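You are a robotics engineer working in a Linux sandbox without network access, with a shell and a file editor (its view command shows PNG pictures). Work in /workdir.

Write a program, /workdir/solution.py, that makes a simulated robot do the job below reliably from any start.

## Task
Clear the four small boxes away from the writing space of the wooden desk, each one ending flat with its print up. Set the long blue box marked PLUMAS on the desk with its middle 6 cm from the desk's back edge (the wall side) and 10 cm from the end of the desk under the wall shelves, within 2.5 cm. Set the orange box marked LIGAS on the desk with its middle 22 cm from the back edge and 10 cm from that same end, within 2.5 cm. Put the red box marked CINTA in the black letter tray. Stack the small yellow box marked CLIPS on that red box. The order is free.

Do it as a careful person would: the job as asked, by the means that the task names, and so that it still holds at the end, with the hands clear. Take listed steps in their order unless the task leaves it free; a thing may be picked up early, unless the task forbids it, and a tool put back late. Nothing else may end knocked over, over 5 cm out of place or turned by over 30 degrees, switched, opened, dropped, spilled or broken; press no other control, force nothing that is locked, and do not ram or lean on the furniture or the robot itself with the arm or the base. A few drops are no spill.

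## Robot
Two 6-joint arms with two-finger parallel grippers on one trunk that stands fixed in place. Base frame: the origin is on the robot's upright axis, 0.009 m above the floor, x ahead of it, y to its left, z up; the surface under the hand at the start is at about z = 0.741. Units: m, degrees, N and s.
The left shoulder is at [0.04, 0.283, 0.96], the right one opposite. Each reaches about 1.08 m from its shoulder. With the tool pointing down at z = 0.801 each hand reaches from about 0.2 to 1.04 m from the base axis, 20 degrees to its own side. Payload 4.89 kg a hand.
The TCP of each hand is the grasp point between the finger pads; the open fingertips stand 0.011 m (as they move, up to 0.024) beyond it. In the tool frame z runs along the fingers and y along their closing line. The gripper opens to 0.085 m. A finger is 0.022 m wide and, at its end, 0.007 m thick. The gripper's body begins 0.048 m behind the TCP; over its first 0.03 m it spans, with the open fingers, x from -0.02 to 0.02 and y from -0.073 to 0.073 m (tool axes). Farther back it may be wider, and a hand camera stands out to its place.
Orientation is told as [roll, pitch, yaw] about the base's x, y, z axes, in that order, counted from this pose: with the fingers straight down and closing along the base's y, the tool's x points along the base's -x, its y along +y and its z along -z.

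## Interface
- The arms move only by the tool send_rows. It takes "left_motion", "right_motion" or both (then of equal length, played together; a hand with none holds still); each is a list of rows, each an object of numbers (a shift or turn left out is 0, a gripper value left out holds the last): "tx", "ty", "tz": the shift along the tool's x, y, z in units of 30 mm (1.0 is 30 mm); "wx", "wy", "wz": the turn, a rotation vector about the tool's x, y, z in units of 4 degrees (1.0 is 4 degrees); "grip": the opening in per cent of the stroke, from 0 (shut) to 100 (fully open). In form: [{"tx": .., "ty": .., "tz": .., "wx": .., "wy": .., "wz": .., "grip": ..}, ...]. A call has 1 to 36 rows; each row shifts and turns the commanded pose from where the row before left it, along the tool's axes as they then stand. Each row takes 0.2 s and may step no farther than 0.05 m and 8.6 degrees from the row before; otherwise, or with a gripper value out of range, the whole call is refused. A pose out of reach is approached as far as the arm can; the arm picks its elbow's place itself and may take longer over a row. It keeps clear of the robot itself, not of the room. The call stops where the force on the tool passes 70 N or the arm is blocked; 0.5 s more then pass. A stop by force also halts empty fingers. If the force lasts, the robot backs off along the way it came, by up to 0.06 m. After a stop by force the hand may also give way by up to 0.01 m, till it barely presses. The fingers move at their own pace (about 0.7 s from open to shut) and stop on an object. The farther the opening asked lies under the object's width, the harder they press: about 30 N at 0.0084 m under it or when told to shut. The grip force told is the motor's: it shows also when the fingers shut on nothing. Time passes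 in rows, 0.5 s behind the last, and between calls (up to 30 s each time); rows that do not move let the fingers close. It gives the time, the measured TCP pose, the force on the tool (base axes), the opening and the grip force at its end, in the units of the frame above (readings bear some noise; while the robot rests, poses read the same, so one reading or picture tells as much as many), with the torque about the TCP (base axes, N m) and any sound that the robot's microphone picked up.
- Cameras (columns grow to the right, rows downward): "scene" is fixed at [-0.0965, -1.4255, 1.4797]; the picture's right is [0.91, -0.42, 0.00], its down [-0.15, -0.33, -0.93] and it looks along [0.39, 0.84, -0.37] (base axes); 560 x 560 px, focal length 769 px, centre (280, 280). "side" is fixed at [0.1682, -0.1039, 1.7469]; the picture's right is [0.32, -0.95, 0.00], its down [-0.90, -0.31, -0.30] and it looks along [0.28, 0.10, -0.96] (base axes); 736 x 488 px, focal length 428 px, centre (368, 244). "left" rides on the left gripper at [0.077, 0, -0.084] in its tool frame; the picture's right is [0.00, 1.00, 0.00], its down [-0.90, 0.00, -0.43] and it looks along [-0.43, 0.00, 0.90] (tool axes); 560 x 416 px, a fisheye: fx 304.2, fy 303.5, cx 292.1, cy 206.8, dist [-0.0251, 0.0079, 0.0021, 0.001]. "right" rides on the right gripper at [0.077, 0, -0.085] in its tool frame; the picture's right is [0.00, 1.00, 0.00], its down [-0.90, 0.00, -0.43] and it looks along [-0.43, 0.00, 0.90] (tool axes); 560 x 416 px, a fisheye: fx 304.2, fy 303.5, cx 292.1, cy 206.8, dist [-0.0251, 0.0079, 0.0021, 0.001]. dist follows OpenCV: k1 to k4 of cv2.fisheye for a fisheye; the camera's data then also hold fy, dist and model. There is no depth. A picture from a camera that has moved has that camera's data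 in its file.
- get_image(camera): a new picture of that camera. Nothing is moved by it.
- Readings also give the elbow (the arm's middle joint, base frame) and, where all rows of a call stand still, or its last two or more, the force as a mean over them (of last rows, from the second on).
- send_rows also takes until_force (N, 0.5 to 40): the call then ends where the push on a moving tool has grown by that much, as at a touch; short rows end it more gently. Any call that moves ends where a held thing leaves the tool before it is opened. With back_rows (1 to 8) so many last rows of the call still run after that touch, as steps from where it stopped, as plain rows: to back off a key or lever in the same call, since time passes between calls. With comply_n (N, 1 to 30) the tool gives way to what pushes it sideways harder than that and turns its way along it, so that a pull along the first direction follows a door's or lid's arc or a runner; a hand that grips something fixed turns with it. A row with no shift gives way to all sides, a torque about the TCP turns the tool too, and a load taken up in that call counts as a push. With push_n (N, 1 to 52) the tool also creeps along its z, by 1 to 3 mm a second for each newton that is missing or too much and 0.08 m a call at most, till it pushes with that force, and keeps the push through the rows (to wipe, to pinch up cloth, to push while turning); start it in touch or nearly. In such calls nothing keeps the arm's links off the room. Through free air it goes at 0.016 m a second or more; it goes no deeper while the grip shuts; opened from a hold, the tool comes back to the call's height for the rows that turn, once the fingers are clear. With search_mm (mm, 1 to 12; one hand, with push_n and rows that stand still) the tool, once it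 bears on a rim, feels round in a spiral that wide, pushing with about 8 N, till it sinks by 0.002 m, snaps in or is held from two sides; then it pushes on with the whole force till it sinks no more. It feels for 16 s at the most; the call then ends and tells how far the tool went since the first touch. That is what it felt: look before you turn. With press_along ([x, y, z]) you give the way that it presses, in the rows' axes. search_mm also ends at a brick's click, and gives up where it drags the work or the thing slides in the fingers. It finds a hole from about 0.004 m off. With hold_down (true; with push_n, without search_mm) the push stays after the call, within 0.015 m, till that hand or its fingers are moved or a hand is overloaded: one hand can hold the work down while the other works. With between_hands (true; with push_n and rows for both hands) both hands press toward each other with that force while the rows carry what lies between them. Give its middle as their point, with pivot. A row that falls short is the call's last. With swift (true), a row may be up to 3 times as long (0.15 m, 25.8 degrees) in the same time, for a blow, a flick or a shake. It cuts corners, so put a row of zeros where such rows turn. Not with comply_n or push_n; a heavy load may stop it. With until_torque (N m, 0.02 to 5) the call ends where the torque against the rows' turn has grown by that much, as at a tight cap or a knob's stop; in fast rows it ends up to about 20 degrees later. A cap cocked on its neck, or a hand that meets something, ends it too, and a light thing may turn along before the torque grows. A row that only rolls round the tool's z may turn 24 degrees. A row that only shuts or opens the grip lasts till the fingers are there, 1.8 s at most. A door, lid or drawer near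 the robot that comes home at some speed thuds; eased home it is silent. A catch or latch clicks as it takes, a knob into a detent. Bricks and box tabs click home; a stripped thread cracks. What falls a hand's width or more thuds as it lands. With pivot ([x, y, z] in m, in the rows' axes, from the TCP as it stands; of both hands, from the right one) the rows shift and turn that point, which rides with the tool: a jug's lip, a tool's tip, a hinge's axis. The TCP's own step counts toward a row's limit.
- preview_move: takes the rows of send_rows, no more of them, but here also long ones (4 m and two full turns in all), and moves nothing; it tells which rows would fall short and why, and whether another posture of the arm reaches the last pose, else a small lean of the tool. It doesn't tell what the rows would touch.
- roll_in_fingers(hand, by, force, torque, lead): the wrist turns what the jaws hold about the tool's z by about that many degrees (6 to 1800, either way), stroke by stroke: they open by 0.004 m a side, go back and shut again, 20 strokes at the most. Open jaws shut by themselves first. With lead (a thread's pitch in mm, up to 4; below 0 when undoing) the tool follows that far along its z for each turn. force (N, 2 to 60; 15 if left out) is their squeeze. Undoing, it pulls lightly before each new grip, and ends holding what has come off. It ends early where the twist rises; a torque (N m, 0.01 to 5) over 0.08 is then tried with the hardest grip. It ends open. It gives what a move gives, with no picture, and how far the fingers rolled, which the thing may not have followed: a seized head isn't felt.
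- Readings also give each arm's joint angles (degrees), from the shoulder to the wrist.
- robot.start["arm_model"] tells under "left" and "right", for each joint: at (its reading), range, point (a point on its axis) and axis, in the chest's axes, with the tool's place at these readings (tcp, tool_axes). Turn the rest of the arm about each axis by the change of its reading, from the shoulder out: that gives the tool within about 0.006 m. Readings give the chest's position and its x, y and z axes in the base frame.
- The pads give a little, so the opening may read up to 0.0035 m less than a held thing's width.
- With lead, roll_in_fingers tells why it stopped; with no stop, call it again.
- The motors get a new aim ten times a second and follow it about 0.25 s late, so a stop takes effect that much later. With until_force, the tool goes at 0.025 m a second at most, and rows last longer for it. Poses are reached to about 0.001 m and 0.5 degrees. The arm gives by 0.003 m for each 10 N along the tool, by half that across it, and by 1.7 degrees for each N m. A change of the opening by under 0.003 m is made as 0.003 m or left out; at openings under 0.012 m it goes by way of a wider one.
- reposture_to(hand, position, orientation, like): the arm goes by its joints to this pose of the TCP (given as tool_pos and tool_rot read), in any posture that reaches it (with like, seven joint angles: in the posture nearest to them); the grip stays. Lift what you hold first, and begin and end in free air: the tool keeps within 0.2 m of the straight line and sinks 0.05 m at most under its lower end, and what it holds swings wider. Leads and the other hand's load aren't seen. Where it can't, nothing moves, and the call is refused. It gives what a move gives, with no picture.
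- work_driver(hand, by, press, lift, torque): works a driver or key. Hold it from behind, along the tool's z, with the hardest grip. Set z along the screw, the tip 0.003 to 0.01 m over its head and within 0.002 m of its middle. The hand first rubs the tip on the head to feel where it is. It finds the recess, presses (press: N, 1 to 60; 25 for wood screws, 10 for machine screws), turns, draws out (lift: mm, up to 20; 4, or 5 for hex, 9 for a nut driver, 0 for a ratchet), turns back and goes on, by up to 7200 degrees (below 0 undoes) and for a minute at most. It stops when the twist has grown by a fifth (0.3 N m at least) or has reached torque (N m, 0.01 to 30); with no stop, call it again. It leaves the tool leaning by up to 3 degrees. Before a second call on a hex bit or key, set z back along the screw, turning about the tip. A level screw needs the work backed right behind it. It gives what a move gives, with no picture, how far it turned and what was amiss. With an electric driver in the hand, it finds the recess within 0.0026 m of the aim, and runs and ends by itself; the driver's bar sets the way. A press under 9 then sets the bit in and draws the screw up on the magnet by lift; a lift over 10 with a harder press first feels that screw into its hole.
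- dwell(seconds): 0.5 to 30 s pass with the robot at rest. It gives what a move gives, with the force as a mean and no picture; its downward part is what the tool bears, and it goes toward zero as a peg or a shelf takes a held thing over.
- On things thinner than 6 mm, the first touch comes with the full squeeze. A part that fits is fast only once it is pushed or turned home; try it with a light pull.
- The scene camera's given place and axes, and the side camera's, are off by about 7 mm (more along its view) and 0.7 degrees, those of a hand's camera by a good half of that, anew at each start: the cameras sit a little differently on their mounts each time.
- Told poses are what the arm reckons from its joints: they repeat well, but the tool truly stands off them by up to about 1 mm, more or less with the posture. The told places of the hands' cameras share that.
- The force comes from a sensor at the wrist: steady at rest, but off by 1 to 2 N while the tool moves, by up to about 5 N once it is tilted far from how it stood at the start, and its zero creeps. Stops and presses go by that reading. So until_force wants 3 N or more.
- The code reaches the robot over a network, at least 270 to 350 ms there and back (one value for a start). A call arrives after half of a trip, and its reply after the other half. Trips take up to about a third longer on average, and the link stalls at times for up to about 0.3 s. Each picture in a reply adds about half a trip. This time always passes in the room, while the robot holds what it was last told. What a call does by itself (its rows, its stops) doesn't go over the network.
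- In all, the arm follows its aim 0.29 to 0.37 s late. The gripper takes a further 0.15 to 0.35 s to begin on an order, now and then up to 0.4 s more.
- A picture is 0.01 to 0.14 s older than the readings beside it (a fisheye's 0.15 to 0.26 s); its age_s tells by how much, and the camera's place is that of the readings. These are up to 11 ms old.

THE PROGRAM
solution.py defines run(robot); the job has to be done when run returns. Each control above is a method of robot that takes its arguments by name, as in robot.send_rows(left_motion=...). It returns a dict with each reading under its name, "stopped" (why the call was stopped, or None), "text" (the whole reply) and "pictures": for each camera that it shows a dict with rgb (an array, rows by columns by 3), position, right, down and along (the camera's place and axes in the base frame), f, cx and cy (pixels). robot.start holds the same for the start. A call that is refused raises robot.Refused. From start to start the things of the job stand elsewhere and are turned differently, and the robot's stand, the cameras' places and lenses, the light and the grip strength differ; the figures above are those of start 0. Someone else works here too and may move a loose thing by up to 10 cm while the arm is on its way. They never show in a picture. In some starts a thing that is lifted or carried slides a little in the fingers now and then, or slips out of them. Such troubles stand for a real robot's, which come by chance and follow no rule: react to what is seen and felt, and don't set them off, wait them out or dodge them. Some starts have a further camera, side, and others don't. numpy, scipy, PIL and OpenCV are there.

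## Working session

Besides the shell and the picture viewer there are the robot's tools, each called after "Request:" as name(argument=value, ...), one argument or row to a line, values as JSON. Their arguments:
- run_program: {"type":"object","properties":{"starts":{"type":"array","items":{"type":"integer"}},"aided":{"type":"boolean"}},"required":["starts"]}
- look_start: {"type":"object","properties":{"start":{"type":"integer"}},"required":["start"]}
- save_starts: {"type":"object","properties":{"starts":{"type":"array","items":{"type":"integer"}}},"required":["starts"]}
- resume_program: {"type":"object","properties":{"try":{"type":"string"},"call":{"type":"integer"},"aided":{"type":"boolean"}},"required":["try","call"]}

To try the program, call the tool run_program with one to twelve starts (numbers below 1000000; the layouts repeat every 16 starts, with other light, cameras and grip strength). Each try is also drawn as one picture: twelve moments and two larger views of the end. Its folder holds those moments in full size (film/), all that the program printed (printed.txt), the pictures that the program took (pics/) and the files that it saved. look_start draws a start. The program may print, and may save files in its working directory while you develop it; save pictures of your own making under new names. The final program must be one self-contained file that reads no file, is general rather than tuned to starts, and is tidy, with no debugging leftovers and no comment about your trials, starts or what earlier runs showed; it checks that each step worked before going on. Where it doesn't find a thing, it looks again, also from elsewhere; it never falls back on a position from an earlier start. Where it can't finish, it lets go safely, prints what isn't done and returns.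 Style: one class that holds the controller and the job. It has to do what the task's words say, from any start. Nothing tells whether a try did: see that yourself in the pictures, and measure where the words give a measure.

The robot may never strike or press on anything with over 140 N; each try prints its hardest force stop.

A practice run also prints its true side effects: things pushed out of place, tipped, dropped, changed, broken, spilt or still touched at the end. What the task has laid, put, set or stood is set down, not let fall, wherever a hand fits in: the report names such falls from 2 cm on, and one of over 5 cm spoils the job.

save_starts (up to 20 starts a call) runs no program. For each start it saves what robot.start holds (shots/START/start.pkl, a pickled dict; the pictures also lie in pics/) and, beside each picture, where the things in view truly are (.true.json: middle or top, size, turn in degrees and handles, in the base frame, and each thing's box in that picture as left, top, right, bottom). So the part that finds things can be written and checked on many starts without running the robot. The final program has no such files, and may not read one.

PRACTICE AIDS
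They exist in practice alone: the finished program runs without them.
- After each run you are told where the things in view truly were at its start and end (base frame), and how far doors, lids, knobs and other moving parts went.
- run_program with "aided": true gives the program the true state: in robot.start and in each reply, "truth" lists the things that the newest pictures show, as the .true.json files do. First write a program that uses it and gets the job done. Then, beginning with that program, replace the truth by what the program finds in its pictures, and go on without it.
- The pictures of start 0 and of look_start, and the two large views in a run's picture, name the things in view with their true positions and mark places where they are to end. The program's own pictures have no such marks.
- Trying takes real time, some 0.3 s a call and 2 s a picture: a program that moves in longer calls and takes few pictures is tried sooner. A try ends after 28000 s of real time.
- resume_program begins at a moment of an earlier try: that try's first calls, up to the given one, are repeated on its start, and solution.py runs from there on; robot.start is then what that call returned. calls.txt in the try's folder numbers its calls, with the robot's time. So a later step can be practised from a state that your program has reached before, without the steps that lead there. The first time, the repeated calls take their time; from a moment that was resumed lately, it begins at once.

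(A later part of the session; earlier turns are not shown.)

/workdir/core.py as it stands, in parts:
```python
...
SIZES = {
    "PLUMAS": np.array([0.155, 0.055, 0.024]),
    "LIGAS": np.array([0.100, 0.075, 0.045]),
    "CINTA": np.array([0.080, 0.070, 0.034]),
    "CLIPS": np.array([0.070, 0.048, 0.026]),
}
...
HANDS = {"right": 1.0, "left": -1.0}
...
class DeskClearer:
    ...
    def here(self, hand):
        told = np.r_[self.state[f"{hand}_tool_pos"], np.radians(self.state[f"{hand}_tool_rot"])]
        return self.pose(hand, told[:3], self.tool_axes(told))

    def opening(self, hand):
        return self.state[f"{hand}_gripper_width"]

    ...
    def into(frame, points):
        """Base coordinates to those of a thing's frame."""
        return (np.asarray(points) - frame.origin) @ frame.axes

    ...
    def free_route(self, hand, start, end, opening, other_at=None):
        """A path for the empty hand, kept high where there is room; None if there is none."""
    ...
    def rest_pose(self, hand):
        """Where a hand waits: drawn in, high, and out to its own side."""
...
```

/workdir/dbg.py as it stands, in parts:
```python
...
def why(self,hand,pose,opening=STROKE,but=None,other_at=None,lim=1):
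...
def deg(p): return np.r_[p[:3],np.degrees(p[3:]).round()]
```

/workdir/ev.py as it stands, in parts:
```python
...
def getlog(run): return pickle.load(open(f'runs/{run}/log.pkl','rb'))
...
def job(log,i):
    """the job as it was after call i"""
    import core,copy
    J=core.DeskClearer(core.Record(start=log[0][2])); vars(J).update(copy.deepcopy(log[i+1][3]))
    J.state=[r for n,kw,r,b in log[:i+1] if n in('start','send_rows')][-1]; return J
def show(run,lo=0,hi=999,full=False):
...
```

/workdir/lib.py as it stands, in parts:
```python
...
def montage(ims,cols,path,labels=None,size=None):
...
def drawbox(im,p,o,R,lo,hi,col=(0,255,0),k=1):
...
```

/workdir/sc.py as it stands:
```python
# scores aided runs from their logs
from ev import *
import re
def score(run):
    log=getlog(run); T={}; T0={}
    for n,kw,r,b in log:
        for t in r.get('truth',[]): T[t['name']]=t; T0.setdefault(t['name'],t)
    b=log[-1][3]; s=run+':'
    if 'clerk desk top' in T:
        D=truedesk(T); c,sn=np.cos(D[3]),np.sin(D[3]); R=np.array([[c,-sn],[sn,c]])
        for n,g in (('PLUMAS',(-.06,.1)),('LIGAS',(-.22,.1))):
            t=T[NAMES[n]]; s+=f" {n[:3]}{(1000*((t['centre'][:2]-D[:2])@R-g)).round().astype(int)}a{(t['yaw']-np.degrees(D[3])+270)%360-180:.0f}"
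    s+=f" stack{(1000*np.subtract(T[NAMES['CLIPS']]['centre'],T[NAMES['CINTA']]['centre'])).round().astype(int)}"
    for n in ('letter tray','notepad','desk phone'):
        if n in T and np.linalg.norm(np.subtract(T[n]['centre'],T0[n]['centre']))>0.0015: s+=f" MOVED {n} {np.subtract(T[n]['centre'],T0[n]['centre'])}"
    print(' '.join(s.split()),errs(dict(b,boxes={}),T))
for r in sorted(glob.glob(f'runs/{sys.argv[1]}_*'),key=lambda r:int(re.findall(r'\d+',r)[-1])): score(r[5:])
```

```bash
cd /workdir; python sc.py 010; for s in 4 6 7 8 9 76; do echo == $s; python ev.py 010_start$s | cut -c1-200 | grep -v "force on the tool" | awk 'length>0' | grep -E "short|heard|sound|held|^[0-9]+ (left|right|scene)" ; done; python ev.py 010_start6 10 22 2 | cut -c1-250
```

```text
010_start4: PLU[-1 0]a-1 LIG[-2 -1]a0 stack[ 2 0 30] desk[-2.1 0.6 -2.2 -0.3] tray[ 1 2 -1] phone[ 6 7 -180]
010_start6: PLU[-1 5]a0 LIG[-1 2]a0 stack[-1 1 30] desk[-0.1 5.7 0 0.2] tray[-1 0 0] phone[0 2 1]
010_start7: PLU[-6 1]a0 LIG[-6 2]a0 stack[ 0 -1 30] desk[-6.8 0.5 -0.1 0 ] tray[-3 -2 -0] phone[ 16 -13 5]
010_start8: PLU[3 4]a-7 LIG[3 3]a0 stack[-1 0 30] desk[4.9 3.7 0.2 0.1] tray[4 3 1] phone[4 4 0]
010_start9: PLU[1 3]a-15 LIG[1 4]a0 stack[ 0 1 30] desk[ 1.2 5.1 -0.8 0.4] tray[-1 0 0] phone[-2 6 -0]
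010_start76: PLU[6 6]a60 LIG[6 4]a1 stack[-2 -1 30] desk[ 8 -0.1 -1.1 0.2] tray[ 6 -5 -0] phone[12 9 90]
== 4
== 6
16 left  CINTA:0.452 -0.089 0.764 -98.0 0.0 
67 l 30 [0.515 0.173 0.807] [ 0  0 22] w 0.0392 0.5 F [-0.5, -0.3, 1.8]  in row 19 (left hand): the held thing left  CLIPS:0.488 0.168 0.772 19.0 10.0 
== 7
== 8
== 9
== 76
10 l 12 [0.694 0.258 1.059] [0 0 0] w 0.0852 0.0 F [-0.8, 0.0, -0.4]   
11 left  desk[-0.1 5.7 0 0.2] phoneNone CLI[0 2 3 0]t0 CIN[-2 -2 1 0]t0 LIG[0 4 2 0]t0 PLU[0 2 3 0]t0
12 l 9 [0.439 0.217 1.058] [0 0 0] w 0.0852 0.2 F [-1.0, -0.1, -0.2]   
13 left  desk[-0.1 5.7 0 0.2] tray[-1 0 0] phone[0 2 1] CLI[-2 0 0 1]t0 CIN[-1 -2 0 0]t0 LIG[-1 0 -1 0]t0 PLU[-2 2 0 0]t0
15 l 16 [ 0.528 -0.062  0.848] [ 0  0 82] w 0.0852 0.1 F [-0.6, 0.0, 0.1]   CINTA:0.474 -0.081 0.764 -97.0 0.0 
16 left  CINTA:0.452 -0.089 0.764 -98.0 0.0 desk[-0.1 5.7 0 0.2] tray[-1 0 0] phone[0 2 1] CLI[-2 0 0 1]t0 CIN[20 7 0 1]t0 LIG[-1 0 -1 0]t0 PLU[-1 -1 0 0]t0
17 l 8 [ 0.472 -0.082  0.847] [ 0  0 82] w 0.0852 0.1 F [-0.7, -0.3, -0.5]   
18 left  desk[-0.1 5.7 0 0.2] tray[-1 0 0] phone[0 2 1] CLI[-2 0 0 1]t0 CIN[ 0 0 0 0]t0 LIG[-1 0 -1 0]t0 PLU[-1 0 0 0]t0
19 l 7 [ 0.452 -0.089  0.847] [ 0  0 82] w 0.0852 0.1 F [-0.4, 0.0, -1.0]   
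20 left  desk[-0.1 5.7 0 0.2] tray[-1 0 0] phone[0 2 1] CLI[-2 0 0 1]t0 CIN[ 0 0 0 0]t0 LIG[-1 0 -1 0]t0 PLU[-1 -1 0 0]t0
21 l 2 [ 0.452 -0.089  0.847] [ 0  0 82] w 0.0804 0.1 F [-0.3, 0.0, -1.0]   
22 l 6 [ 0.452 -0.088  0.81 ] [ 0  0 82] w 0.0804 0.1 F [-1.0, -0.6, 0.1]   
```

View /workdir/runs/010_start76/film.png

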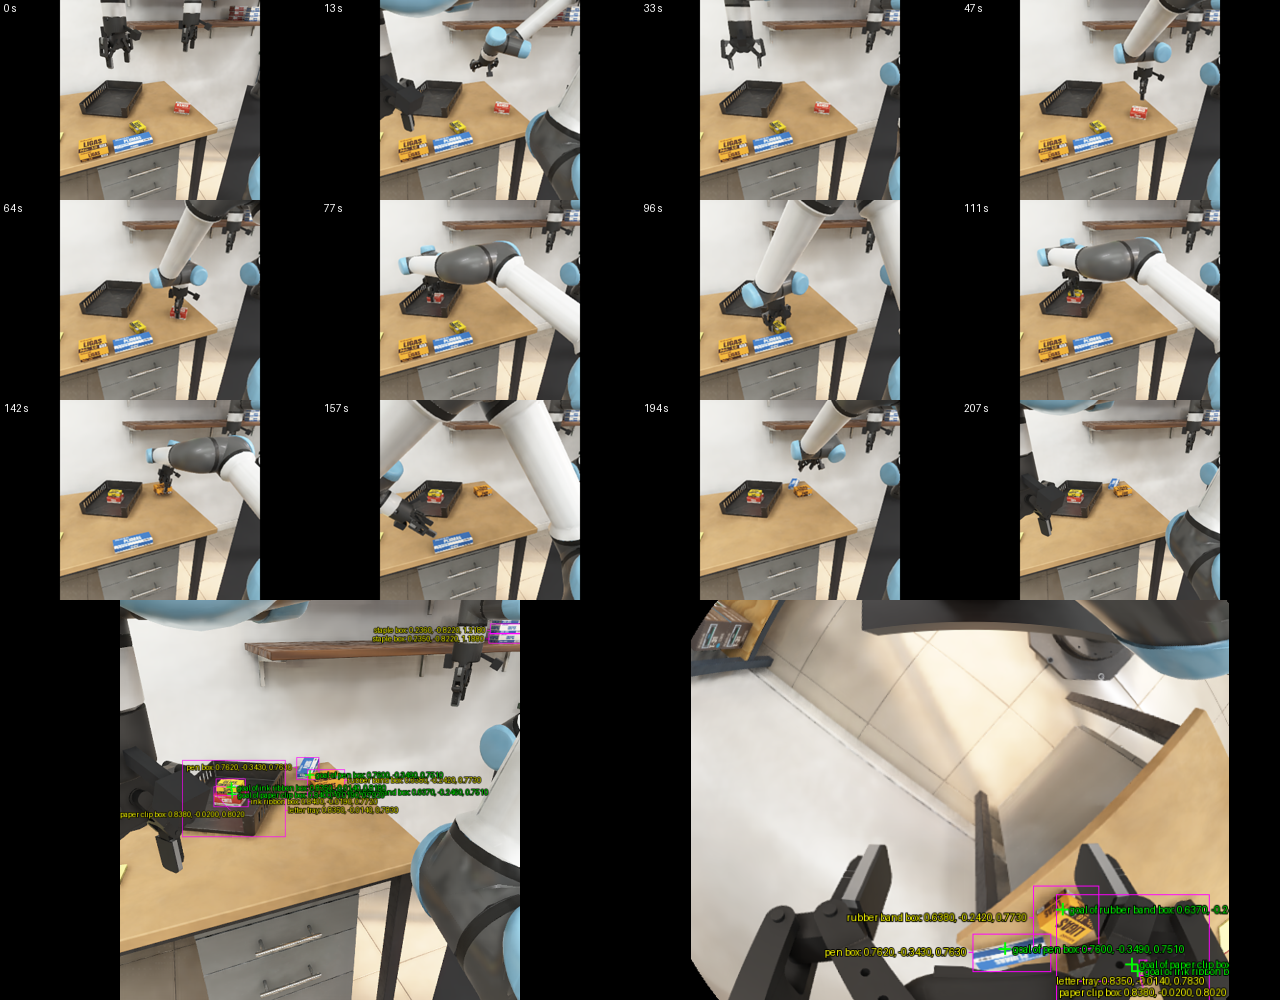

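Request:
run_program(
  starts=[0,1,2,3,5,10,11,12,13,14,15,22],
  aided=true,
)

```text
start 0: the program ran to its end; ended at 198 s after 97 calls; force stops 0; side effects: none; picture: runs/011_start0/film.png
truly, at the start (base frame, m): pen box middle [0.337, -0.187, 0.753], turned -94.0 degrees; clerk desk top top [0.637, 0.746, 0.741], turned -94.0 degrees; rubber band box middle [0.295, 0.211, 0.763], turned -94.0 degrees; ink ribbon box middle [0.443, -0.086, 0.758], turned 64.0 degrees; letter tray middle [0.745, 0.079, 0.773], turned -170.0 degrees; paper clip box middle [0.372, 0.029, 0.754], turned -64.0 degrees; desk phone nine key middle [0.658, 0.489, 0.784], slid to -0.0 (shut 0.0, open 0.002); desk phone zero key middle [0.644, 0.513, 0.779], slid to -0.0 (shut 0.0, open 0.002); desk phone middle [0.694, 0.536, 0.784], turned -104.0 degrees; handset middle [0.703, 0.6, 0.806], turned -104.0 degrees
truly, at the end (base frame, m): pen box middle [0.833, -0.216, 0.753], turned -94.0 degrees; clerk desk top top [0.637, 0.746, 0.741], turned -94.0 degrees; rubber band box middle [0.674, -0.208, 0.763], turned -94.0 degrees; ink ribbon box middle [0.752, 0.079, 0.762], turned 100.0 degrees; letter tray middle [0.745, 0.079, 0.773], turned -170.0 degrees; paper clip box middle [0.752, 0.078, 0.792], turned -80.0 degrees; notepad middle [0.435, 0.556, 0.745], turned -14.0 degrees; desk phone zero key middle [0.644, 0.513, 0.779], slid to -0.0 (shut 0.0, open 0.002); desk phone nine key middle [0.658, 0.489, 0.784], slid to -0.0 (shut 0.0, open 0.002); handset middle [0.703, 0.6, 0.806], turned -104.0 degrees; computer mouse middle [0.434, 0.812, 0.76], turned -102.0 degrees; desk phone middle [0.694, 0.536, 0.784], turned -104.0 degrees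; pen middle [0.764, 0.717, 0.815], turned 26.0 degrees
truly, parts that move: desk phone nine key slides from 0 (shut) to 2 (open) mm: -0 at the start, -0 to -0 on the way, -0 at the end; desk phone zero key slides from 0 (shut) to 2 (open) mm: -0 at the start, -0 to -0 on the way, -0 at the end; top desk pedestal drawer slides from 0 (shut) to 405 (open) mm: 0 at the start, 0 to 0 on the way, 0 at the end; middle desk pedestal drawer slides from 0 (shut) to 405 (open) mm: 0 at the start, 0 to 0 on the way, 0 at the end
97 All four boxes are in their places.
98 cpu 28

start 1: the program ran to its end; ended at 200 s after 96 calls; force stops 0; side effects: none; picture: runs/011_start1/film.png
truly, at the start (base frame, m): pen box middle [0.453, -0.164, 0.762], turned -89.0 degrees; clerk desk top top [0.63, 0.761, 0.75], turned -89.0 degrees; rubber band box middle [0.562, 0.106, 0.773], turned -89.0 degrees; ink ribbon box middle [0.603, -0.236, 0.767], turned 47.0 degrees; letter tray middle [0.793, 0.086, 0.783], turned 176.0 degrees; paper clip box middle [0.44, 0.024, 0.763], turned 48.0 degrees; desk phone nine key middle [0.675, 0.377, 0.794], slid to -0.0 (shut 0.0, open 0.002); desk phone zero key middle [0.659, 0.4, 0.789], slid to -0.0 (shut 0.0, open 0.002); notepad middle [0.447, 0.425, 0.754], turned -9.0 degrees; desk phone middle [0.707, 0.428, 0.794], turned -99.0 degrees; handset middle [0.71, 0.492, 0.816], turned -99.0 degrees
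truly, at the end (base frame, m): pen box middle [0.909, -0.185, 0.762], turned -89.0 degrees; rubber band box middle [0.745, -0.186, 0.773], turned -85.0 degrees; ink ribbon box middle [0.795, 0.083, 0.771], turned 86.0 degrees; letter tray middle [0.793, 0.086, 0.783], turned 176.0 degrees; paper clip box middle [0.794, 0.084, 0.801], turned 86.0 degrees; notepad middle [0.447, 0.425, 0.754], turned -9.0 degrees; handset middle [0.71, 0.492, 0.816], turned -99.0 degrees; desk phone zero key middle [0.659, 0.4, 0.789], slid to -0.0 (shut 0.0, open 0.002); desk phone nine key middle [0.675, 0.377, 0.794], slid to -0.0 (shut 0.0, open 0.002); desk phone middle [0.707, 0.428, 0.794], turned -99.0 degrees
truly, parts that move: desk phone nine key slides from 0 (shut) to 2 (open) mm: -0 at the start, -0 to -0 on the way, -0 at the end; desk phone zero key slides from 0 (shut) to 2 (open) mm: -0 at the start, -0 to -0 on the way, -0 at the end
96 All four boxes are in their places.
97 cpu 33

start 2: the program ran to its end; ended at 194 s after 93 calls; force stops 0; side effects: none; picture: runs/011_start2/film.png
truly, at the start (base frame, m): pen box middle [0.367, -0.149, 0.77], turned -96.0 degrees; clerk desk top top [0.765, 0.745, 0.758], turned -96.0 degrees; rubber band box middle [0.6, 0.136, 0.78], turned -96.0 degrees; ink ribbon box middle [0.616, -0.235, 0.775], turned 10.0 degrees; letter tray middle [0.857, 0.044, 0.79], turned -98.0 degrees; paper clip box middle [0.458, 0.11, 0.771], turned -91.0 degrees; desk phone nine key middle [0.774, 0.454, 0.802], slid to -0.0 (shut 0.0, open 0.002)
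truly, at the end (base frame, m): pen box middle [0.928, -0.227, 0.77], turned -96.0 degrees; clerk desk top top [0.765, 0.745, 0.758], turned -96.0 degrees; rubber band box middle [0.77, -0.208, 0.78], turned -97.0 degrees; ink ribbon box middle [0.861, 0.045, 0.779], turned -9.0 degrees; letter tray middle [0.857, 0.044, 0.79], turned -98.0 degrees; paper clip box middle [0.861, 0.046, 0.809], turned -9.0 degrees; notepad middle [0.553, 0.529, 0.762], turned -16.0 degrees; desk phone zero key middle [0.761, 0.479, 0.796], slid to -0.0 (shut 0.0, open 0.002); desk phone nine key middle [0.774, 0.454, 0.802], slid to -0.0 (shut 0.0, open 0.002)
truly, parts that move: desk phone nine key slides from 0 (shut) to 2 (open) mm: -0 at the start, -0 to -0 on the way, -0 at the end; desk phone zero key slides from 0 (shut) to 2 (open) mm: -0 at the start, -0 to -0 on the way, -0 at the end; top desk pedestal drawer slides from 0 (shut) to 405 (open) mm: 0 at the start, 0 to 0 on the way, 0 at the end; middle desk pedestal drawer slides from 0 (shut) to 405 (open) mm: 0 at the start, 0 to 0 on the way, 0 at the end
93 All four boxes are in their places.
94 cpu 26

start 3: the program ran to its end; ended at 215 s after 107 calls; force stops 0; side effects: none; picture: runs/011_start3/film.png
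truly, at the start (base frame, m): pen box middle [0.353, -0.127, 0.755], turned -94.0 degrees; clerk desk top top [0.6, 0.831, 0.743], turned -94.0 degrees; rubber band box middle [0.291, 0.142, 0.766], turned -94.0 degrees; ink ribbon box middle [0.516, -0.094, 0.76], turned 4.0 degrees; letter tray middle [0.619, 0.114, 0.776], turned -94.0 degrees; paper clip box middle [0.264, -0.053, 0.756], turned 156.0 degrees; desk phone nine key middle [0.609, 0.415, 0.787], slid to -0.0 (shut 0.0, open 0.002); desk phone zero key middle [0.595, 0.439, 0.782], slid to -0.0 (shut 0.0, open 0.002); desk phone middle [0.645, 0.463, 0.787], turned -104.0 degrees; handset middle [0.654, 0.526, 0.809], turned -104.0 degrees; notepad middle [0.386, 0.482, 0.747], turned -14.0 degrees
truly, at the end (base frame, m): pen box middle [0.797, -0.137, 0.755], turned -94.0 degrees; rubber band box middle [0.639, -0.127, 0.766], turned -94.0 degrees; ink ribbon box middle [0.622, 0.113, 0.764], turned -4.0 degrees; letter tray middle [0.619, 0.114, 0.776], turned -94.0 degrees; paper clip box middle [0.621, 0.113, 0.794], turned 177.0 degrees; notepad middle [0.386, 0.482, 0.747], turned -14.0 degrees; handset middle [0.654, 0.526, 0.809], turned -104.0 degrees; desk phone nine key middle [0.609, 0.415, 0.787], slid to -0.0 (shut 0.0, open 0.002); desk phone middle [0.645, 0.463, 0.787], turned -104.0 degrees; staple box middle [0.647, -0.827, 1.18], turned -94.0 degrees; staple box middle [0.648, -0.826, 1.21], turned -95.0 degrees; staple box middle [0.649, -0.827, 1.24], turned -94.0 degrees
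truly, parts that move: desk phone nine key slides from 0 (shut) to 2 (open) mm: -0 at the start, -0 to -0 on the way, -0 at the end; desk phone zero key slides from 0 (shut) to 2 (open) mm: -0 at the start, -0 to -0 on the way, -0 at the end
27 Trouble: CINTA slipped out of the fingers.
107 All four boxes are in their places.
108 cpu 33

start 5: the program ran to its end; ended at 217 s after 99 calls; force stops 0; side effects: none; picture: runs/011_start5/film.png
truly, at the start (base frame, m): pen box middle [0.232, -0.254, 0.755], turned -93.0 degrees; clerk desk top top [0.558, 0.708, 0.743], turned -93.0 degrees; rubber band box middle [0.344, 0.122, 0.765], turned -93.0 degrees; ink ribbon box middle [0.444, -0.174, 0.76], turned -96.0 degrees; letter tray middle [0.684, 0.137, 0.775], turned -88.0 degrees; paper clip box middle [0.329, -0.106, 0.756], turned 124.0 degrees; desk phone nine key middle [0.584, 0.403, 0.787], slid to -0.0 (shut 0.0, open 0.002); desk phone zero key middle [0.57, 0.426, 0.781], slid to -0.0 (shut 0.0, open 0.002)
truly, at the end (base frame, m): pen box middle [0.781, -0.251, 0.755], turned -93.0 degrees; clerk desk top top [0.558, 0.708, 0.743], turned -93.0 degrees; rubber band box middle [0.619, -0.245, 0.765], turned -92.0 degrees; ink ribbon box middle [0.688, 0.136, 0.764], turned -87.0 degrees; letter tray middle [0.684, 0.137, 0.775], turned -88.0 degrees; paper clip box middle [0.687, 0.136, 0.794], turned 93.0 degrees; handset middle [0.626, 0.515, 0.809], turned -102.0 degrees; notepad middle [0.359, 0.463, 0.747], turned -13.0 degrees; desk phone zero key middle [0.57, 0.426, 0.781], slid to -0.0 (shut 0.0, open 0.002); desk phone nine key middle [0.584, 0.403, 0.787], slid to -0.0 (shut 0.0, open 0.002); pencil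 middle [0.681, 0.665, 0.832], turned -31.0 degrees; pen middle [0.683, 0.634, 0.817], turned 27.0 degrees; desk phone middle [0.619, 0.451, 0.786], turned -103.0 degrees; computer mouse middle [0.353, 0.768, 0.762], turned -101.0 degrees; pen middle [0.706, 0.62, 0.817], turned 89.0 degrees; pencil middle [0.735, 0.631, 0.832], turned 148.0 degrees
truly, parts that move: desk phone nine key slides from 0 (shut) to 2 (open) mm: -0 at the start, -0 to -0 on the way, -0 at the end; desk phone zero key slides from 0 (shut) to 2 (open) mm: -0 at the start, -0 to -0 on the way, -0 at the end; top desk pedestal drawer slides from 0 (shut) to 405 (open) mm: 0 at the start, 0 to 0 on the way, 0 at the end
16 Trouble: CINTA has moved.
18 Trouble: CINTA has moved.
99 All four boxes are in their places.
100 cpu 37

start 10: the program ran to its end; ended at 260 s after 135 calls; force stops 0; side effects: none; picture: runs/011_start10/film.png
truly, at the start (base frame, m): pen box middle [0.547, -0.026, 0.77], turned -94.0 degrees; clerk desk top top [0.723, 0.762, 0.758], turned -94.0 degrees; rubber band box middle [0.551, 0.269, 0.78], turned -94.0 degrees; ink ribbon box middle [0.817, -0.044, 0.775], turned -164.0 degrees; letter tray middle [0.814, 0.156, 0.79], turned -93.0 degrees; paper clip box middle [0.447, -0.078, 0.771], turned 28.0 degrees; desk phone nine key middle [0.744, 0.46, 0.802], slid to -0.0 (shut 0.0, open 0.002); desk phone zero key middle [0.73, 0.484, 0.796], slid to -0.0 (shut 0.0, open 0.002); notepad middle [0.52, 0.525, 0.762], turned -14.0 degrees; desk phone middle [0.779, 0.508, 0.801], turned -104.0 degrees; handset middle [0.788, 0.572, 0.824], turned -103.0 degrees
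truly, at the end (base frame, m): pen box middle [0.93, -0.203, 0.77], turned -94.0 degrees; clerk desk top top [0.723, 0.762, 0.758], turned -94.0 degrees; rubber band box middle [0.769, -0.191, 0.78], turned -89.0 degrees; ink ribbon box middle [0.811, 0.157, 0.779], turned 179.0 degrees; letter tray middle [0.814, 0.156, 0.791], turned -93.0 degrees; paper clip box middle [0.811, 0.156, 0.809], turned -1.0 degrees; notepad middle [0.52, 0.525, 0.762], turned -14.0 degrees; desk phone zero key middle [0.73, 0.484, 0.796], slid to -0.0 (shut 0.0, open 0.002); computer mouse middle [0.519, 0.824, 0.777], turned -102.0 degrees; desk phone nine key middle [0.744, 0.46, 0.802], slid to -0.0 (shut 0.0, open 0.002); handset middle [0.788, 0.572, 0.824], turned -103.0 degrees
truly, parts that move: desk phone nine key slides from 0 (shut) to 2 (open) mm: -0 at the start, -0 to -0 on the way, -0 at the end; desk phone zero key slides from 0 (shut) to 2 (open) mm: -0 at the start, -0 to -0 on the way, -0 at the end; top desk pedestal drawer slides from 0 (shut) to 405 (open) mm: 0 at the start, 0 to 0 on the way, 0 at the end; middle desk pedestal drawer slides from 0 (shut) to 405 (open) mm: 0 at the start, 0 to 0 on the way, 0 at the end
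20 Trouble: PLUMAS has moved.
34 Trouble: PLUMAS slipped out of the fingers.
107 Trouble: CLIPS slipped out of the fingers.
135 All four boxes are in their places.
136 cpu 35

start 11: the program ran to its end; ended at 236 s after 111 calls; force stops 0; side effects: none; picture: runs/011_start11/film.png
truly, at the start (base frame, m): pen box middle [0.437, -0.019, 0.771], turned -91.0 degrees; clerk desk top top [0.643, 0.789, 0.759], turned -91.0 degrees; rubber band box middle [0.346, 0.147, 0.781], turned -91.0 degrees; ink ribbon box middle [0.496, -0.212, 0.776], turned -94.0 degrees; letter tray middle [0.665, 0.099, 0.791], turned 85.0 degrees; paper clip box middle [0.356, -0.029, 0.772], turned -130.0 degrees; desk phone nine key middle [0.677, 0.398, 0.802], slid to -0.0 (shut 0.0, open 0.002); desk phone zero key middle [0.662, 0.421, 0.797], slid to -0.0 (shut 0.0, open 0.002); notepad middle [0.45, 0.452, 0.763], turned -11.0 degrees
truly, at the end (base frame, m): pen box middle [0.896, -0.165, 0.771], turned -91.0 degrees; clerk desk top top [0.643, 0.789, 0.759], turned -91.0 degrees; rubber band box middle [0.735, -0.163, 0.781], turned -90.0 degrees; ink ribbon box middle [0.667, 0.095, 0.78], turned -96.0 degrees; letter tray middle [0.665, 0.099, 0.791], turned 85.0 degrees; paper clip box middle [0.668, 0.096, 0.81], turned -95.0 degrees; notepad middle [0.45, 0.452, 0.763], turned -11.0 degrees; desk phone zero key middle [0.662, 0.421, 0.797], slid to -0.0 (shut 0.0, open 0.002); handset middle [0.716, 0.512, 0.824], turned -101.0 degrees; desk phone nine key middle [0.677, 0.398, 0.802], slid to -0.0 (shut 0.0, open 0.002); computer mouse middle [0.436, 0.842, 0.778], turned -99.0 degrees; pencil middle [0.766, 0.664, 0.848], turned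 -29.0 degrees; desk phone middle [0.71, 0.448, 0.802], turned -101.0 degrees; pen middle [0.769, 0.633, 0.833], turned 29.0 degrees; pen middle [0.792, 0.62, 0.833], turned 91.0 degrees; marker pen middle [0.796, 0.664, 0.83], turned 16.0 degrees
truly, parts that move: desk phone nine key slides from 0 (shut) to 2 (open) mm: -0 at the start, -0 to -0 on the way, -0 at the end; desk phone zero key slides from 0 (shut) to 2 (open) mm: -0 at the start, -0 to -0 on the way, -0 at the end
21 Trouble: CINTA is no longer there.
111 All four boxes are in their places.
112 cpu 33

start 12: the program ran to its end; ended at 247 s after 123 calls; force stops 0; side effects: none; picture: runs/011_start12/film.png
truly, at the start (base frame, m): pen box middle [0.519, 0.242, 0.762], turned -130.0 degrees; rubber band box middle [0.622, 0.35, 0.772], turned -130.0 degrees; ink ribbon box middle [0.445, -0.108, 0.767], turned 16.0 degrees; letter tray middle [0.835, -0.014, 0.782], turned -159.0 degrees; paper clip box middle [0.559, 0.151, 0.763], turned 157.0 degrees
truly, at the end (base frame, m): pen box middle [0.758, -0.344, 0.762], turned -70.0 degrees; clerk desk top top [1.159, 0.556, 0.75], turned -130.0 degrees; rubber band box middle [0.632, -0.243, 0.772], turned -129.0 degrees; ink ribbon box middle [0.836, -0.016, 0.771], turned 22.0 degrees; letter tray middle [0.835, -0.014, 0.782], turned -159.0 degrees; paper clip box middle [0.835, -0.016, 0.801], turned -159.0 degrees; staple box middle [0.235, -0.822, 1.187], turned -129.0 degrees; staple box middle [0.236, -0.822, 1.217], turned -131.0 degrees
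truly, parts that move: desk phone nine key slides from 0 (shut) to 2 (open) mm: -0 at the start, -0 to -0 on the way, -0 at the end; desk phone zero key slides from 0 (shut) to 2 (open) mm: -0 at the start, -0 to -0 on the way, -0 at the end
123 Not done: CINTA, CLIPS.
124 cpu 35

start 13: the program ran to its end; ended at 285 s after 146 calls; force stops 0; side effects: none; picture: runs/011_start13/film.png
truly, at the start (base frame, m): pen box middle [0.478, 0.081, 0.761], turned -85.0 degrees; clerk desk top top [0.594, 0.905, 0.749], turned -85.0 degrees; rubber band box middle [0.387, 0.13, 0.772], turned -85.0 degrees; ink ribbon box middle [0.63, -0.097, 0.766], turned -148.0 degrees; letter tray middle [0.782, 0.215, 0.782], turned -85.0 degrees; paper clip box middle [0.564, 0.141, 0.762], turned 178.0 degrees; desk phone nine key middle [0.716, 0.565, 0.793], slid to -0.0 (shut 0.0, open 0.002); desk phone zero key middle [0.698, 0.587, 0.788], slid to -0.0 (shut 0.0, open 0.002); notepad middle [0.484, 0.594, 0.753], turned -5.0 degrees; desk phone middle [0.743, 0.618, 0.793], turned -95.0 degrees; handset middle [0.741, 0.682, 0.815], turned -94.0 degrees
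truly, at the end (base frame, m): pen box middle [0.95, -0.014, 0.761], turned -100.0 degrees; clerk desk top top [0.594, 0.905, 0.749], turned -85.0 degrees; rubber band box middle [0.784, -0.028, 0.772], turned -130.0 degrees; ink ribbon box middle [0.782, 0.216, 0.77], turned -174.0 degrees; letter tray middle [0.782, 0.215, 0.782], turned -85.0 degrees; paper clip box middle [0.781, 0.215, 0.8], turned -174.0 degrees; notepad middle [0.484, 0.594, 0.753], turned -5.0 degrees; handset middle [0.741, 0.682, 0.815], turned -94.0 degrees; desk phone middle [0.743, 0.618, 0.793], turned -95.0 degrees
truly, parts that move: desk phone nine key slides from 0 (shut) to 2 (open) mm: -0 at the start, -0 to -0 on the way, -0 at the end; desk phone zero key slides from 0 (shut) to 2 (open) mm: -0 at the start, -0 to -0 on the way, -0 at the end; top desk pedestal drawer slides from 0 (shut) to 405 (open) mm: 0 at the start, 0 to 0 on the way, 0 at the end; middle desk pedestal drawer slides from 0 (shut) to 405 (open) mm: 0 at the start, 0 to 0 on the way, 0 at the end
25 Trouble: CINTA slipped out of the fingers.
50 Trouble: CLIPS has moved.
64 Trouble: CLIPS slipped out of the fingers.
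78 Trouble: CLIPS slipped out of the fingers.
146 All four boxes are in their places.
147 cpu 50

start 14: the program ran to its end; ended at 148 s after 71 calls; force stops 0; side effects: none; picture: runs/011_start14/film.png
truly, at the start (base frame, m): pen box middle [0.369, -0.248, 0.766], turned -97.0 degrees; clerk desk top top [0.685, 0.701, 0.754], turned -97.0 degrees; rubber band box middle [0.402, 0.124, 0.777], turned -97.0 degrees; ink ribbon box middle [0.452, -0.02, 0.771], turned -148.0 degrees; letter tray middle [0.763, 0.046, 0.787], turned -134.0 degrees; paper clip box middle [0.312, -0.107, 0.767], turned -122.0 degrees; desk phone nine key middle [0.653, 0.352, 0.798], slid to -0.0 (shut 0.0, open 0.002); desk phone zero key middle [0.64, 0.376, 0.792], slid to -0.0 (shut 0.0, open 0.002); desk phone middle [0.691, 0.398, 0.797], turned -107.0 degrees; handset middle [0.703, 0.46, 0.82], turned -107.0 degrees; notepad middle [0.433, 0.429, 0.758], turned -17.0 degrees
truly, at the end (base frame, m): pen box middle [0.833, -0.269, 0.766], turned -97.0 degrees; clerk desk top top [0.685, 0.701, 0.754], turned -97.0 degrees; rubber band box middle [0.402, 0.124, 0.777], turned -97.0 degrees; ink ribbon box middle [0.761, 0.043, 0.775], turned -134.0 degrees; letter tray middle [0.763, 0.046, 0.787], turned -134.0 degrees; paper clip box middle [0.76, 0.042, 0.805], turned -134.0 degrees; notepad middle [0.433, 0.429, 0.758], turned -17.0 degrees; computer mouse middle [0.486, 0.775, 0.773], turned -105.0 degrees; handset middle [0.703, 0.46, 0.82], turned -107.0 degrees; desk phone zero key middle [0.64, 0.376, 0.792], slid to -0.0 (shut 0.0, open 0.002); desk phone nine key middle [0.653, 0.352, 0.798], slid to -0.0 (shut 0.0, open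 0.002); pencil middle [0.769, 0.605, 0.844], turned -35.0 degrees; pen middle [0.769, 0.574, 0.829], turned 23.0 degrees; desk phone middle [0.691, 0.398, 0.797], turned -107.0 degrees; pen middle [0.79, 0.559, 0.829], turned 85.0 degrees; marker pen middle [0.799, 0.603, 0.826], turned 10.0 degrees
truly, parts that move: desk phone nine key slides from 0 (shut) to 2 (open) mm: -0 at the start, -0 to -0 on the way, -0 at the end; desk phone zero key slides from 0 (shut) to 2 (open) mm: -0 at the start, -0 to -0 on the way, -0 at the end; top desk pedestal drawer slides from 0 (shut) to 405 (open) mm: 0 at the start, 0 to 0 on the way, 0 at the end; middle desk pedestal drawer slides from 0 (shut) to 405 (open) mm: 0 at the start, 0 to 0 on the way, 0 at the end
71 Trouble: the right hand has no free way.
71 Trouble: the right hand has no free way.
71 Trouble: the right hand has no free way.
71 Trouble: the right hand has no free way.
71 Trouble: the right hand has no free way.
71 Trouble: the right hand has no free way.
71 Trouble: the right hand has no free way.
71 Trouble: the right hand has no free way.
71 Trouble: the right hand has no free way.
71 Trouble: the right hand has no free way.
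71 Trouble: the right hand has no free way.
71 Trouble: the right hand has no free way.
71 Trouble: the right hand has no free way.
71 Trouble: the right hand has no free way.
71 Trouble: the right hand has no free way.
71 Trouble: the right hand has no free way.
71 Trouble: the right hand has no free way.
71 Trouble: the right hand has no free way.
71 Trouble: the right hand has no free way.
71 Trouble: the right hand has no free way.
71 Trouble: the right hand has no free way.
71 Trouble: the right hand has no free way.
71 Not done: LIGAS.
72 cpu 71

start 15: the program ran to its end; ended at 224 s after 108 calls; force stops 0; side effects: none; picture: runs/011_start15/film.png
truly, at the start (base frame, m): pen box middle [0.372, -0.185, 0.77], turned -94.0 degrees; clerk desk top top [0.703, 0.788, 0.758], turned -94.0 degrees; rubber band box middle [0.38, 0.311, 0.781], turned -94.0 degrees; ink ribbon box middle [0.558, 0.195, 0.775], turned 48.0 degrees; letter tray middle [0.826, 0.244, 0.791], turned -1.0 degrees; paper clip box middle [0.429, -0.048, 0.771], turned 146.0 degrees; desk phone nine key middle [0.723, 0.528, 0.802], slid to -0.0 (shut 0.0, open 0.002); desk phone zero key middle [0.709, 0.552, 0.796], slid to -0.0 (shut 0.0, open 0.002); desk phone middle [0.759, 0.576, 0.801], turned -104.0 degrees; notepad middle [0.5, 0.596, 0.762], turned -14.0 degrees; handset middle [0.768, 0.639, 0.824], turned -104.0 degrees
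truly, at the end (base frame, m): pen box middle [0.896, -0.176, 0.77], turned -95.0 degrees; clerk desk top top [0.703, 0.788, 0.758], turned -94.0 degrees; rubber band box middle [0.736, -0.161, 0.781], turned -94.0 degrees; ink ribbon box middle [0.829, 0.245, 0.779], turned 88.0 degrees; letter tray middle [0.826, 0.244, 0.791], turned -1.0 degrees; paper clip box middle [0.828, 0.243, 0.809], turned 89.0 degrees; notepad middle [0.5, 0.596, 0.762], turned -14.0 degrees; desk phone zero key middle [0.709, 0.552, 0.796], slid to -0.0 (shut 0.0, open 0.002); desk phone nine key middle [0.723, 0.528, 0.802], slid to -0.0 (shut 0.0, open 0.002); computer mouse middle [0.5, 0.854, 0.777], turned -102.0 degrees; handset middle [0.768, 0.639, 0.824], turned -104.0 degrees; desk phone middle [0.759, 0.576, 0.801], turned -104.0 degrees
truly, parts that move: desk phone nine key slides from 0 (shut) to 2 (open) mm: -0 at the start, -0 to -0 on the way, -0 at the end; desk phone zero key slides from 0 (shut) to 2 (open) mm: -0 at the start, -0 to -0 on the way, -0 at the end; top desk pedestal drawer slides from 0 (shut) to 405 (open) mm: 0 at the start, 0 to 0 on the way, 0 at the end; middle desk pedestal drawer slides from 0 (shut) to 405 (open) mm: 0 at the start, 0 to 0 on the way, 0 at the end
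38 Trouble: LIGAS has moved.
108 All four boxes are in their places.
109 cpu 29

start 22: the program ran to its end; ended at 190 s after 93 calls; force stops 0; side effects: none; picture: runs/011_start22/film.png
truly, at the start (base frame, m): pen box middle [0.444, -0.182, 0.772], turned -93.0 degrees; clerk desk top top [0.766, 0.7, 0.76], turned -93.0 degrees; rubber band box middle [0.443, 0.151, 0.782], turned -93.0 degrees; ink ribbon box middle [0.623, -0.167, 0.777], turned -98.0 degrees; letter tray middle [0.748, 0.056, 0.792], turned -101.0 degrees; paper clip box middle [0.488, -0.03, 0.773], turned -3.0 degrees; desk phone nine key middle [0.743, 0.351, 0.803], slid to -0.0 (shut 0.0, open 0.002); desk phone zero key middle [0.729, 0.374, 0.798], slid to -0.0 (shut 0.0, open 0.002); notepad middle [0.518, 0.412, 0.764], turned -13.0 degrees
truly, at the end (base frame, m): pen box middle [0.985, -0.262, 0.772], turned -100.0 degrees; rubber band box middle [0.825, -0.254, 0.782], turned -93.0 degrees; ink ribbon box middle [0.746, 0.054, 0.781], turned -100.0 degrees; letter tray middle [0.748, 0.056, 0.792], turned -101.0 degrees; paper clip box middle [0.747, 0.054, 0.811], turned 80.0 degrees; notepad middle [0.518, 0.412, 0.764], turned -13.0 degrees; desk phone zero key middle [0.729, 0.374, 0.798], slid to -0.0 (shut 0.0, open 0.002); handset middle [0.785, 0.463, 0.825], turned -103.0 degrees; desk phone nine key middle [0.743, 0.351, 0.803], slid to -0.0 (shut 0.0, open 0.002)
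truly, parts that move: desk phone nine key slides from 0 (shut) to 2 (open) mm: -0 at the start, -0 to -0 on the way, -0 at the end; desk phone zero key slides from 0 (shut) to 2 (open) mm: -0 at the start, -0 to -0 on the way, -0 at the end
93 All four boxes are in their places.
94 cpu 25
```

```bash
cd /workdir; df -h . | tail -1; python sc.py 011; for s in 3 10 13; do echo == $s; python ev.py 011_start$s | cut -c1-230 | grep -A1 -E "short|heard|sound|held" ; done; echo; python ev.py 011_start12 86 130 2 | grep -E "^[0-9]+ (left|right|scene)" | cut -c1-200; python - <<'E'
from dbg import *
import ev
log=ev.getlog('011_start14'); J=ev.job(log,71)
for h in HANDS: print(h,deg(J.here(h)),J.into(J.desk,J.here(h)[:3]),J.opening(h),why(J,h,J.here(h),J.opening(h),lim=2),deg(J.rest_pose(h)),why(J,h,J.rest_pose(h),lim=2), bool(J.free_route(h,J.here(h),J.rest_pose(h),J.opening(h))))
ev.show('011_start14',55,71,1)
E
```

```text
/dev/vda        252G  3.0G   79G   4% /
011_start0: PLU[-5 4]a0 LIG[-4 1]a0 stack[ 0 -1 30] desk[-4.5 3.3 -1.7 -0.1] tray[ 6 0 0] phone[ 4 6 -0]
011_start1: PLU[-5 -1]a0 LIG[-9 1]a4 stack[-1 1 30] desk[-5.8 0.1 -0.2 0 ] tray[ 3 -3 0] phone[0 2 -1]
011_start2: PLU[-4 0]a0 LIG[-3 3]a-1 stack[ 0 1 30] desk[-3 2.5 -0.6 -0.1] tray[ 4 1 -0] phone[ 2 5 179]
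011_start3: PLU[-3 -2]a0 LIG[-2 -3]a0 stack[-1 0 30] desk[-4.5 -0.7 0 -0.1] tray[ 3 0 0] phone[ 2 0 179]
011_start5: PLU[5 4]a0 LIG[3 1]a1 stack[-1 0 30] desk[ 4.9 2.7 -0.2 0 ] tray[ 4 -1 0] phone[6 1 0]
011_start10: PLU[6 2]a0 LIG[5 3]a5 stack[ 0 -1 30] desk[7.5 2.3 0.4 0.5] tray[0 0 2] phone[ 3 1 -179]
011_start11: PLU[2 1]a0 LIG[1 0]a1 stack[ 1 1 30] desk[1.9 2.6 0.3 0.3] tray[ 2 -2 -0] phone[ 2 -1 180]
011_start12: PLU[4 3]a60 LIG[ 2 -1]a1 stack[-1 0 30] desk[ 4 -1.1 -1.4 0.2] tray[ 1 -1 0] phone[ 4 7 90]
011_start13: PLU[7 3]a-15 LIG[0 4]a-45 stack[-1 -1 30] desk[ 7.2 5.5 -0.7 0.5] tray[3 1 1] phone[ -5 8 -91]
011_start14: PLU[-2 5]a0 LIG[-318 343]a0 stack[-1 -1 30] desk[-1.1 4.1 -0.5 0 ] tray[ 0 -1 -0] phone[ 1 3 180]
011_start15: PLU[-8 2]a-1 LIG[-8 6]a0 stack[-1 -2 30] desk[-8.5 3.3 -0.1 -0.3] tray[ 3 1 -0] phone[ 3 4 -1]
011_start22: PLU[2 1]a-7 LIG[1 0]a0 stack[ 1 0 30] desk[ 1.9 3.7 -2 0.2] tray[0 0 0] phone[2 3 0]
== 3
26 l 22 [0.621 0.114 0.786] [ 0  0 -4] w 0.0644 0.0 F [0.2, -0.3, 0.2]  in row 22 (left hand): the held thing left  CINTA:0.566 0.117 0.764 -1.0 0.0 
40 l 7 [0.621 0.114 0.786] [ 0  0 -4] w 0.0693 10.4 F [-0.7, 0.2, -0.6]   CINTA:0.622 0.113 0.782 -4.0 0.0 
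== 10
33 r 20 [ 0.66  -0.17   0.803] [ 0  0 87] w 0.049 0.2 F [0.5, -0.3, 0.7]  in row 8 (right hand): the held thing left  PLUMAS:0.658 -0.165 0.77 -92.0 0.0 
47 r 15 [ 0.93  -0.202  0.8  ] [ 0  0 87] w 0.0544 9.6 F [-0.3, -0.1, -0.7]   PLUMAS:0.93 -0.201 0.781 -93.0 0.0 
--
106 l 26 [0.638 0.143 0.817] [ 0  0 -2] w 0.0415 0.1 F [0.5, 0.0, -0.1]  in row 17 (left hand): the held thing left  CLIPS:0.558 0.14 0.771 -1.0 0.0 
121 l 16 [0.811 0.156 0.841] [ 0  0 -2] w 0.0479 20.0 F [0.6, 0.4, -0.2]   CLIPS:0.81 0.156 0.827 -2.0 1.0 
== 13
24 l 27 [0.649 0.085 0.858] [ 0  0 24] w 0.0645 0.1 F [-0.5, -0.3, -0.3]  in row 14 (left hand): the held thing left  CINTA:0.64 0.026 0.766 -153.0 0.0 
39 l 21 [0.775 0.215 0.792] [  0 -15   6] w 0.0684 14.5 F [0.2, -0.5, 0.2]   CINTA:0.786 0.216 0.786 -174.0 0.0 
--
63 l 18 [0.689 0.197 0.827] [0 0 6] w 0.0429 0.1 F [0.2, -0.4, -0.3]  in row 13 (left hand): the held thing left  CLIPS:0.657 0.189 0.766 -174.0 0.0 
77 l 12 [0.695 0.198 0.829] [0 0 6] w 0.0421 0.1 F [0.4, 0.0, -0.4]  in row 7 (left hand): the held thing left   CLIPS:0.679 0.194 0.766 -174.0 0.0 
91 l 11 [0.782 0.217 0.83 ] [0 0 6] w 0.0481 26.4 F [0.0, -0.7, 0.2]   CLIPS:0.781 0.216 0.817 -174.0 0.0 

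86 left  desk[ 4 -1.1 -1.4 0.2] tray[ 1 -1 0] phone[ 4 7 90] CLI[-1 0 -1 0]t0 CIN[-1 0 -1 -0]t0 PLU[-1 -1 -1 -0]t0 LIG[0 -1 -1 -0]t0
90 left  desk[ 4 -1.1 -1.4 0.2] tray[ 1 -1 0] phone[ 4 7 90] CLI[ 238 43 -159 92]t32 CIN[-1 0 -1 -0]t0LOST PLU[-4 2 -1 0]t0 LIG[0 -1 -1 -0]t0
93 left  desk[ 4 -1.1 -1.4 0.2] tray[ 1 -1 0] phone[ 4 7 90] CLI[0 -1 -1 1]t0 CIN[-1 0 -1 -0]t0LOST PLU[-3 2 -1 -0]t0 LIG[-2 -3 -1 -1]t0
94 scene  desk[ 4 -1.1 -1.4 0.2] tray[ 1 -1 0] phone[ 4 7 90] CLI[0 -1 -1 1]t0 CIN[-1 0 -1 -0]t0LOST PLU[-3 2 -1 -0]t0 LIG[-2 -3 -1 -1]t0
95 left  desk[ 4 -1.1 -1.4 0.2] tray[ 1 -1 0] phone[ 4 7 90] CLI[0 -1 -1 1]t0 CIN[-1 0 -1 -0]t0LOST PLU[-3 2 -1 -0]t0 LIG[-2 -3 -1 -1]t0
99 right  desk[ 4 -1.1 -1.4 0.2] tray[ 1 -1 0] phone[ 4 7 90] CLI[ 3 0 -1 0]t0 CIN[-1 0 -1 -0]t0LOST PLU[-4 2 -1 1]t0 LIG[ 0 -1 -1 -0]t0
101 right  desk[ 4 -1.1 -1.4 0.2] tray[ 1 -1 0] phone[ 4 7 90] CLI[ 0 0 -1 0]t0 CIN[-1 0 -1 -0]t0LOST PLU[-2 4 -1 -0]t0 LIG[ 0 -1 -1 -0]t0
104 right  desk[ 4 -1.1 -1.4 0.2] tray[ 1 -1 0] phone[ 4 7 90] CLI[ 0 0 -1 0]t0 CIN[-1 0 -1 -0]t0LOST PLU[-2 4 -1 -0]t0 LIG[ 0 -1 -1 -0]t0
109 left  desk[ 4 -1.1 -1.4 0.2] tray[ 1 -1 0] phone[ 4 7 90] CLI[ 0 0 -1 0]t0 CIN[-1 0 -1 -0]t0LOST PLU[-2 4 -1 -0]t0 LIG[ 0 -1 -1 -0]t0
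112 left  desk[ 4 -1.1 -1.4 0.2] tray[ 1 -1 0] phone[ 4 7 90] CLI[ 0 0 -1 0]t0 CIN[-1 0 -1 -0]t0LOST PLU[-2 4 -1 -0]t0 LIG[-2 -5 -1 -1]t0
114 left  desk[ 4 -1.1 -1.4 0.2] tray[ 1 -1 0] phone[ 4 7 90] CLI[ 0 0 -1 0]t0 CIN[-1 0 -1 -0]t0LOST PLU[-2 4 -1 -0]t0 LIG[-2 -1 -1 -0]t0
116 left  desk[ 4 -1.1 -1.4 0.2] tray[ 1 -1 0] phone[ 4 7 90] CLI[ 0 -1 -1 -0]t0 CIN[-1 0 -1 -0]t0LOST PLU[-4 2 -1 0]t0 LIG[-1 -1 -1 -0]t0
119 left  desk[ 4 -1.1 -1.4 0.2] tray[ 1 -1 0] phone[ 4 7 90] CLI[-1 -1 -1 1]t0 CIN[-1 0 -1 -0]t0LOST PLU[-3 0 -1 -0]t0 LIG[-2 -5 -1 -0]t0
121 left  desk[ 4 -1.1 -1.4 0.2] tray[ 1 -1 0] phone[ 4 7 90] CLI[ 1 -4 -1 0]t0 CIN[-1 0 -1 -0]t0LOST PLU[-3 0 -1 -0]t0 LIG[-2 -5 -1 -0]t0
right [ 0.839 -0.26   0.815  8.    39.    88.   ] [-0.056  0.111  0.061] 0.0653 {} [ 0.42 -0.54  1.04  0.    0.    0.  ] {} False
left [ 0.417  0.539  1.038  0.    -0.     0.   ] [-0.572  0.853  0.285] 0.058 {} [0.42 0.54 1.04 0.   0.   0.  ] {} True
55 right  
56 r 2 [ 0.376 -0.198  0.849] [ 0 42 83] w 0.0653 0.1 F [-0.5, -0.9, -1.0]   
57 r 7 [ 0.37  -0.233  0.812] [ 0 42 82] w 0.0653 0.0 F [-0.6, -0.7, -1.3]   
58 right  
59 r 9 [ 0.366 -0.261  0.781] [ 0 42 82] w 0.0653 0.1 F [-0.7, -0.4, -1.0]   
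60 right  
61 r 2 [ 0.367 -0.26   0.781] [ 0 42 82] w 0.0539 24.7 F [-0.6, -0.4, 1.6]   
63 r 22 [ 0.832 -0.284  0.798] [ 0 42 83] w 0.0539 24.8 F [0.1, -0.9, -2.3]   PLUMAS:0.833 -0.271 0.783 -97.0 0.0 
64 right  
65 r 4 [ 0.833 -0.283  0.8  ] [ 7 39 87] w 0.0539 24.8 F [0.2, -0.7, -2.2]   PLUMAS:0.833 -0.269 0.786 -97.0 6.0 
66 right  
68 r 11 [ 0.834 -0.283  0.786] [ 8 39 88] w 0.0539 24.9 F [0.0, -0.7, -1.2]  in row 8 (right hand): the force on the to  PLUMAS:0.834 -0.27 0.772 -97.0 6.0 
69 r 2 [ 0.834 -0.283  0.786] [ 8 39 88] w 0.0653 0.0 F [-0.1, -1.4, -1.0]   PLUMAS:0.833 -0.269 0.766 -97.0 0.0 
70 r 6 [ 0.839 -0.26   0.815] [ 8 39 88] w 0.0653 0.0 F [-0.4, -1.0, -1.6]   
71 right  
```

```bash
cd /workdir && cat >> dbg.py <<'E'
import ev
def pic(run,i,log=None):
    log=log or ev.getlog(run); p=list(log[i][2]['pictures'].values())[0]; im=p['rgb'].copy()
    for b,col in ((log[i][3],(255,0,255)),(log[i+1][3],(0,255,0))):
        for n,x in b['boxes'].items(): drawbox(im,p,x.origin,x.axes,-SIZES[n]/2,SIZES[n]/2,col)
    return im
def pics(*L,cols=2): montage([pic(*x) for x in L],cols,'pics/m.png',L)
E
python - <<'E'
from dbg import *
pics(('011_start12',90),('011_start14',64),('011_start14',66),('011_start13',78))
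E
```

```text
(no output)
```

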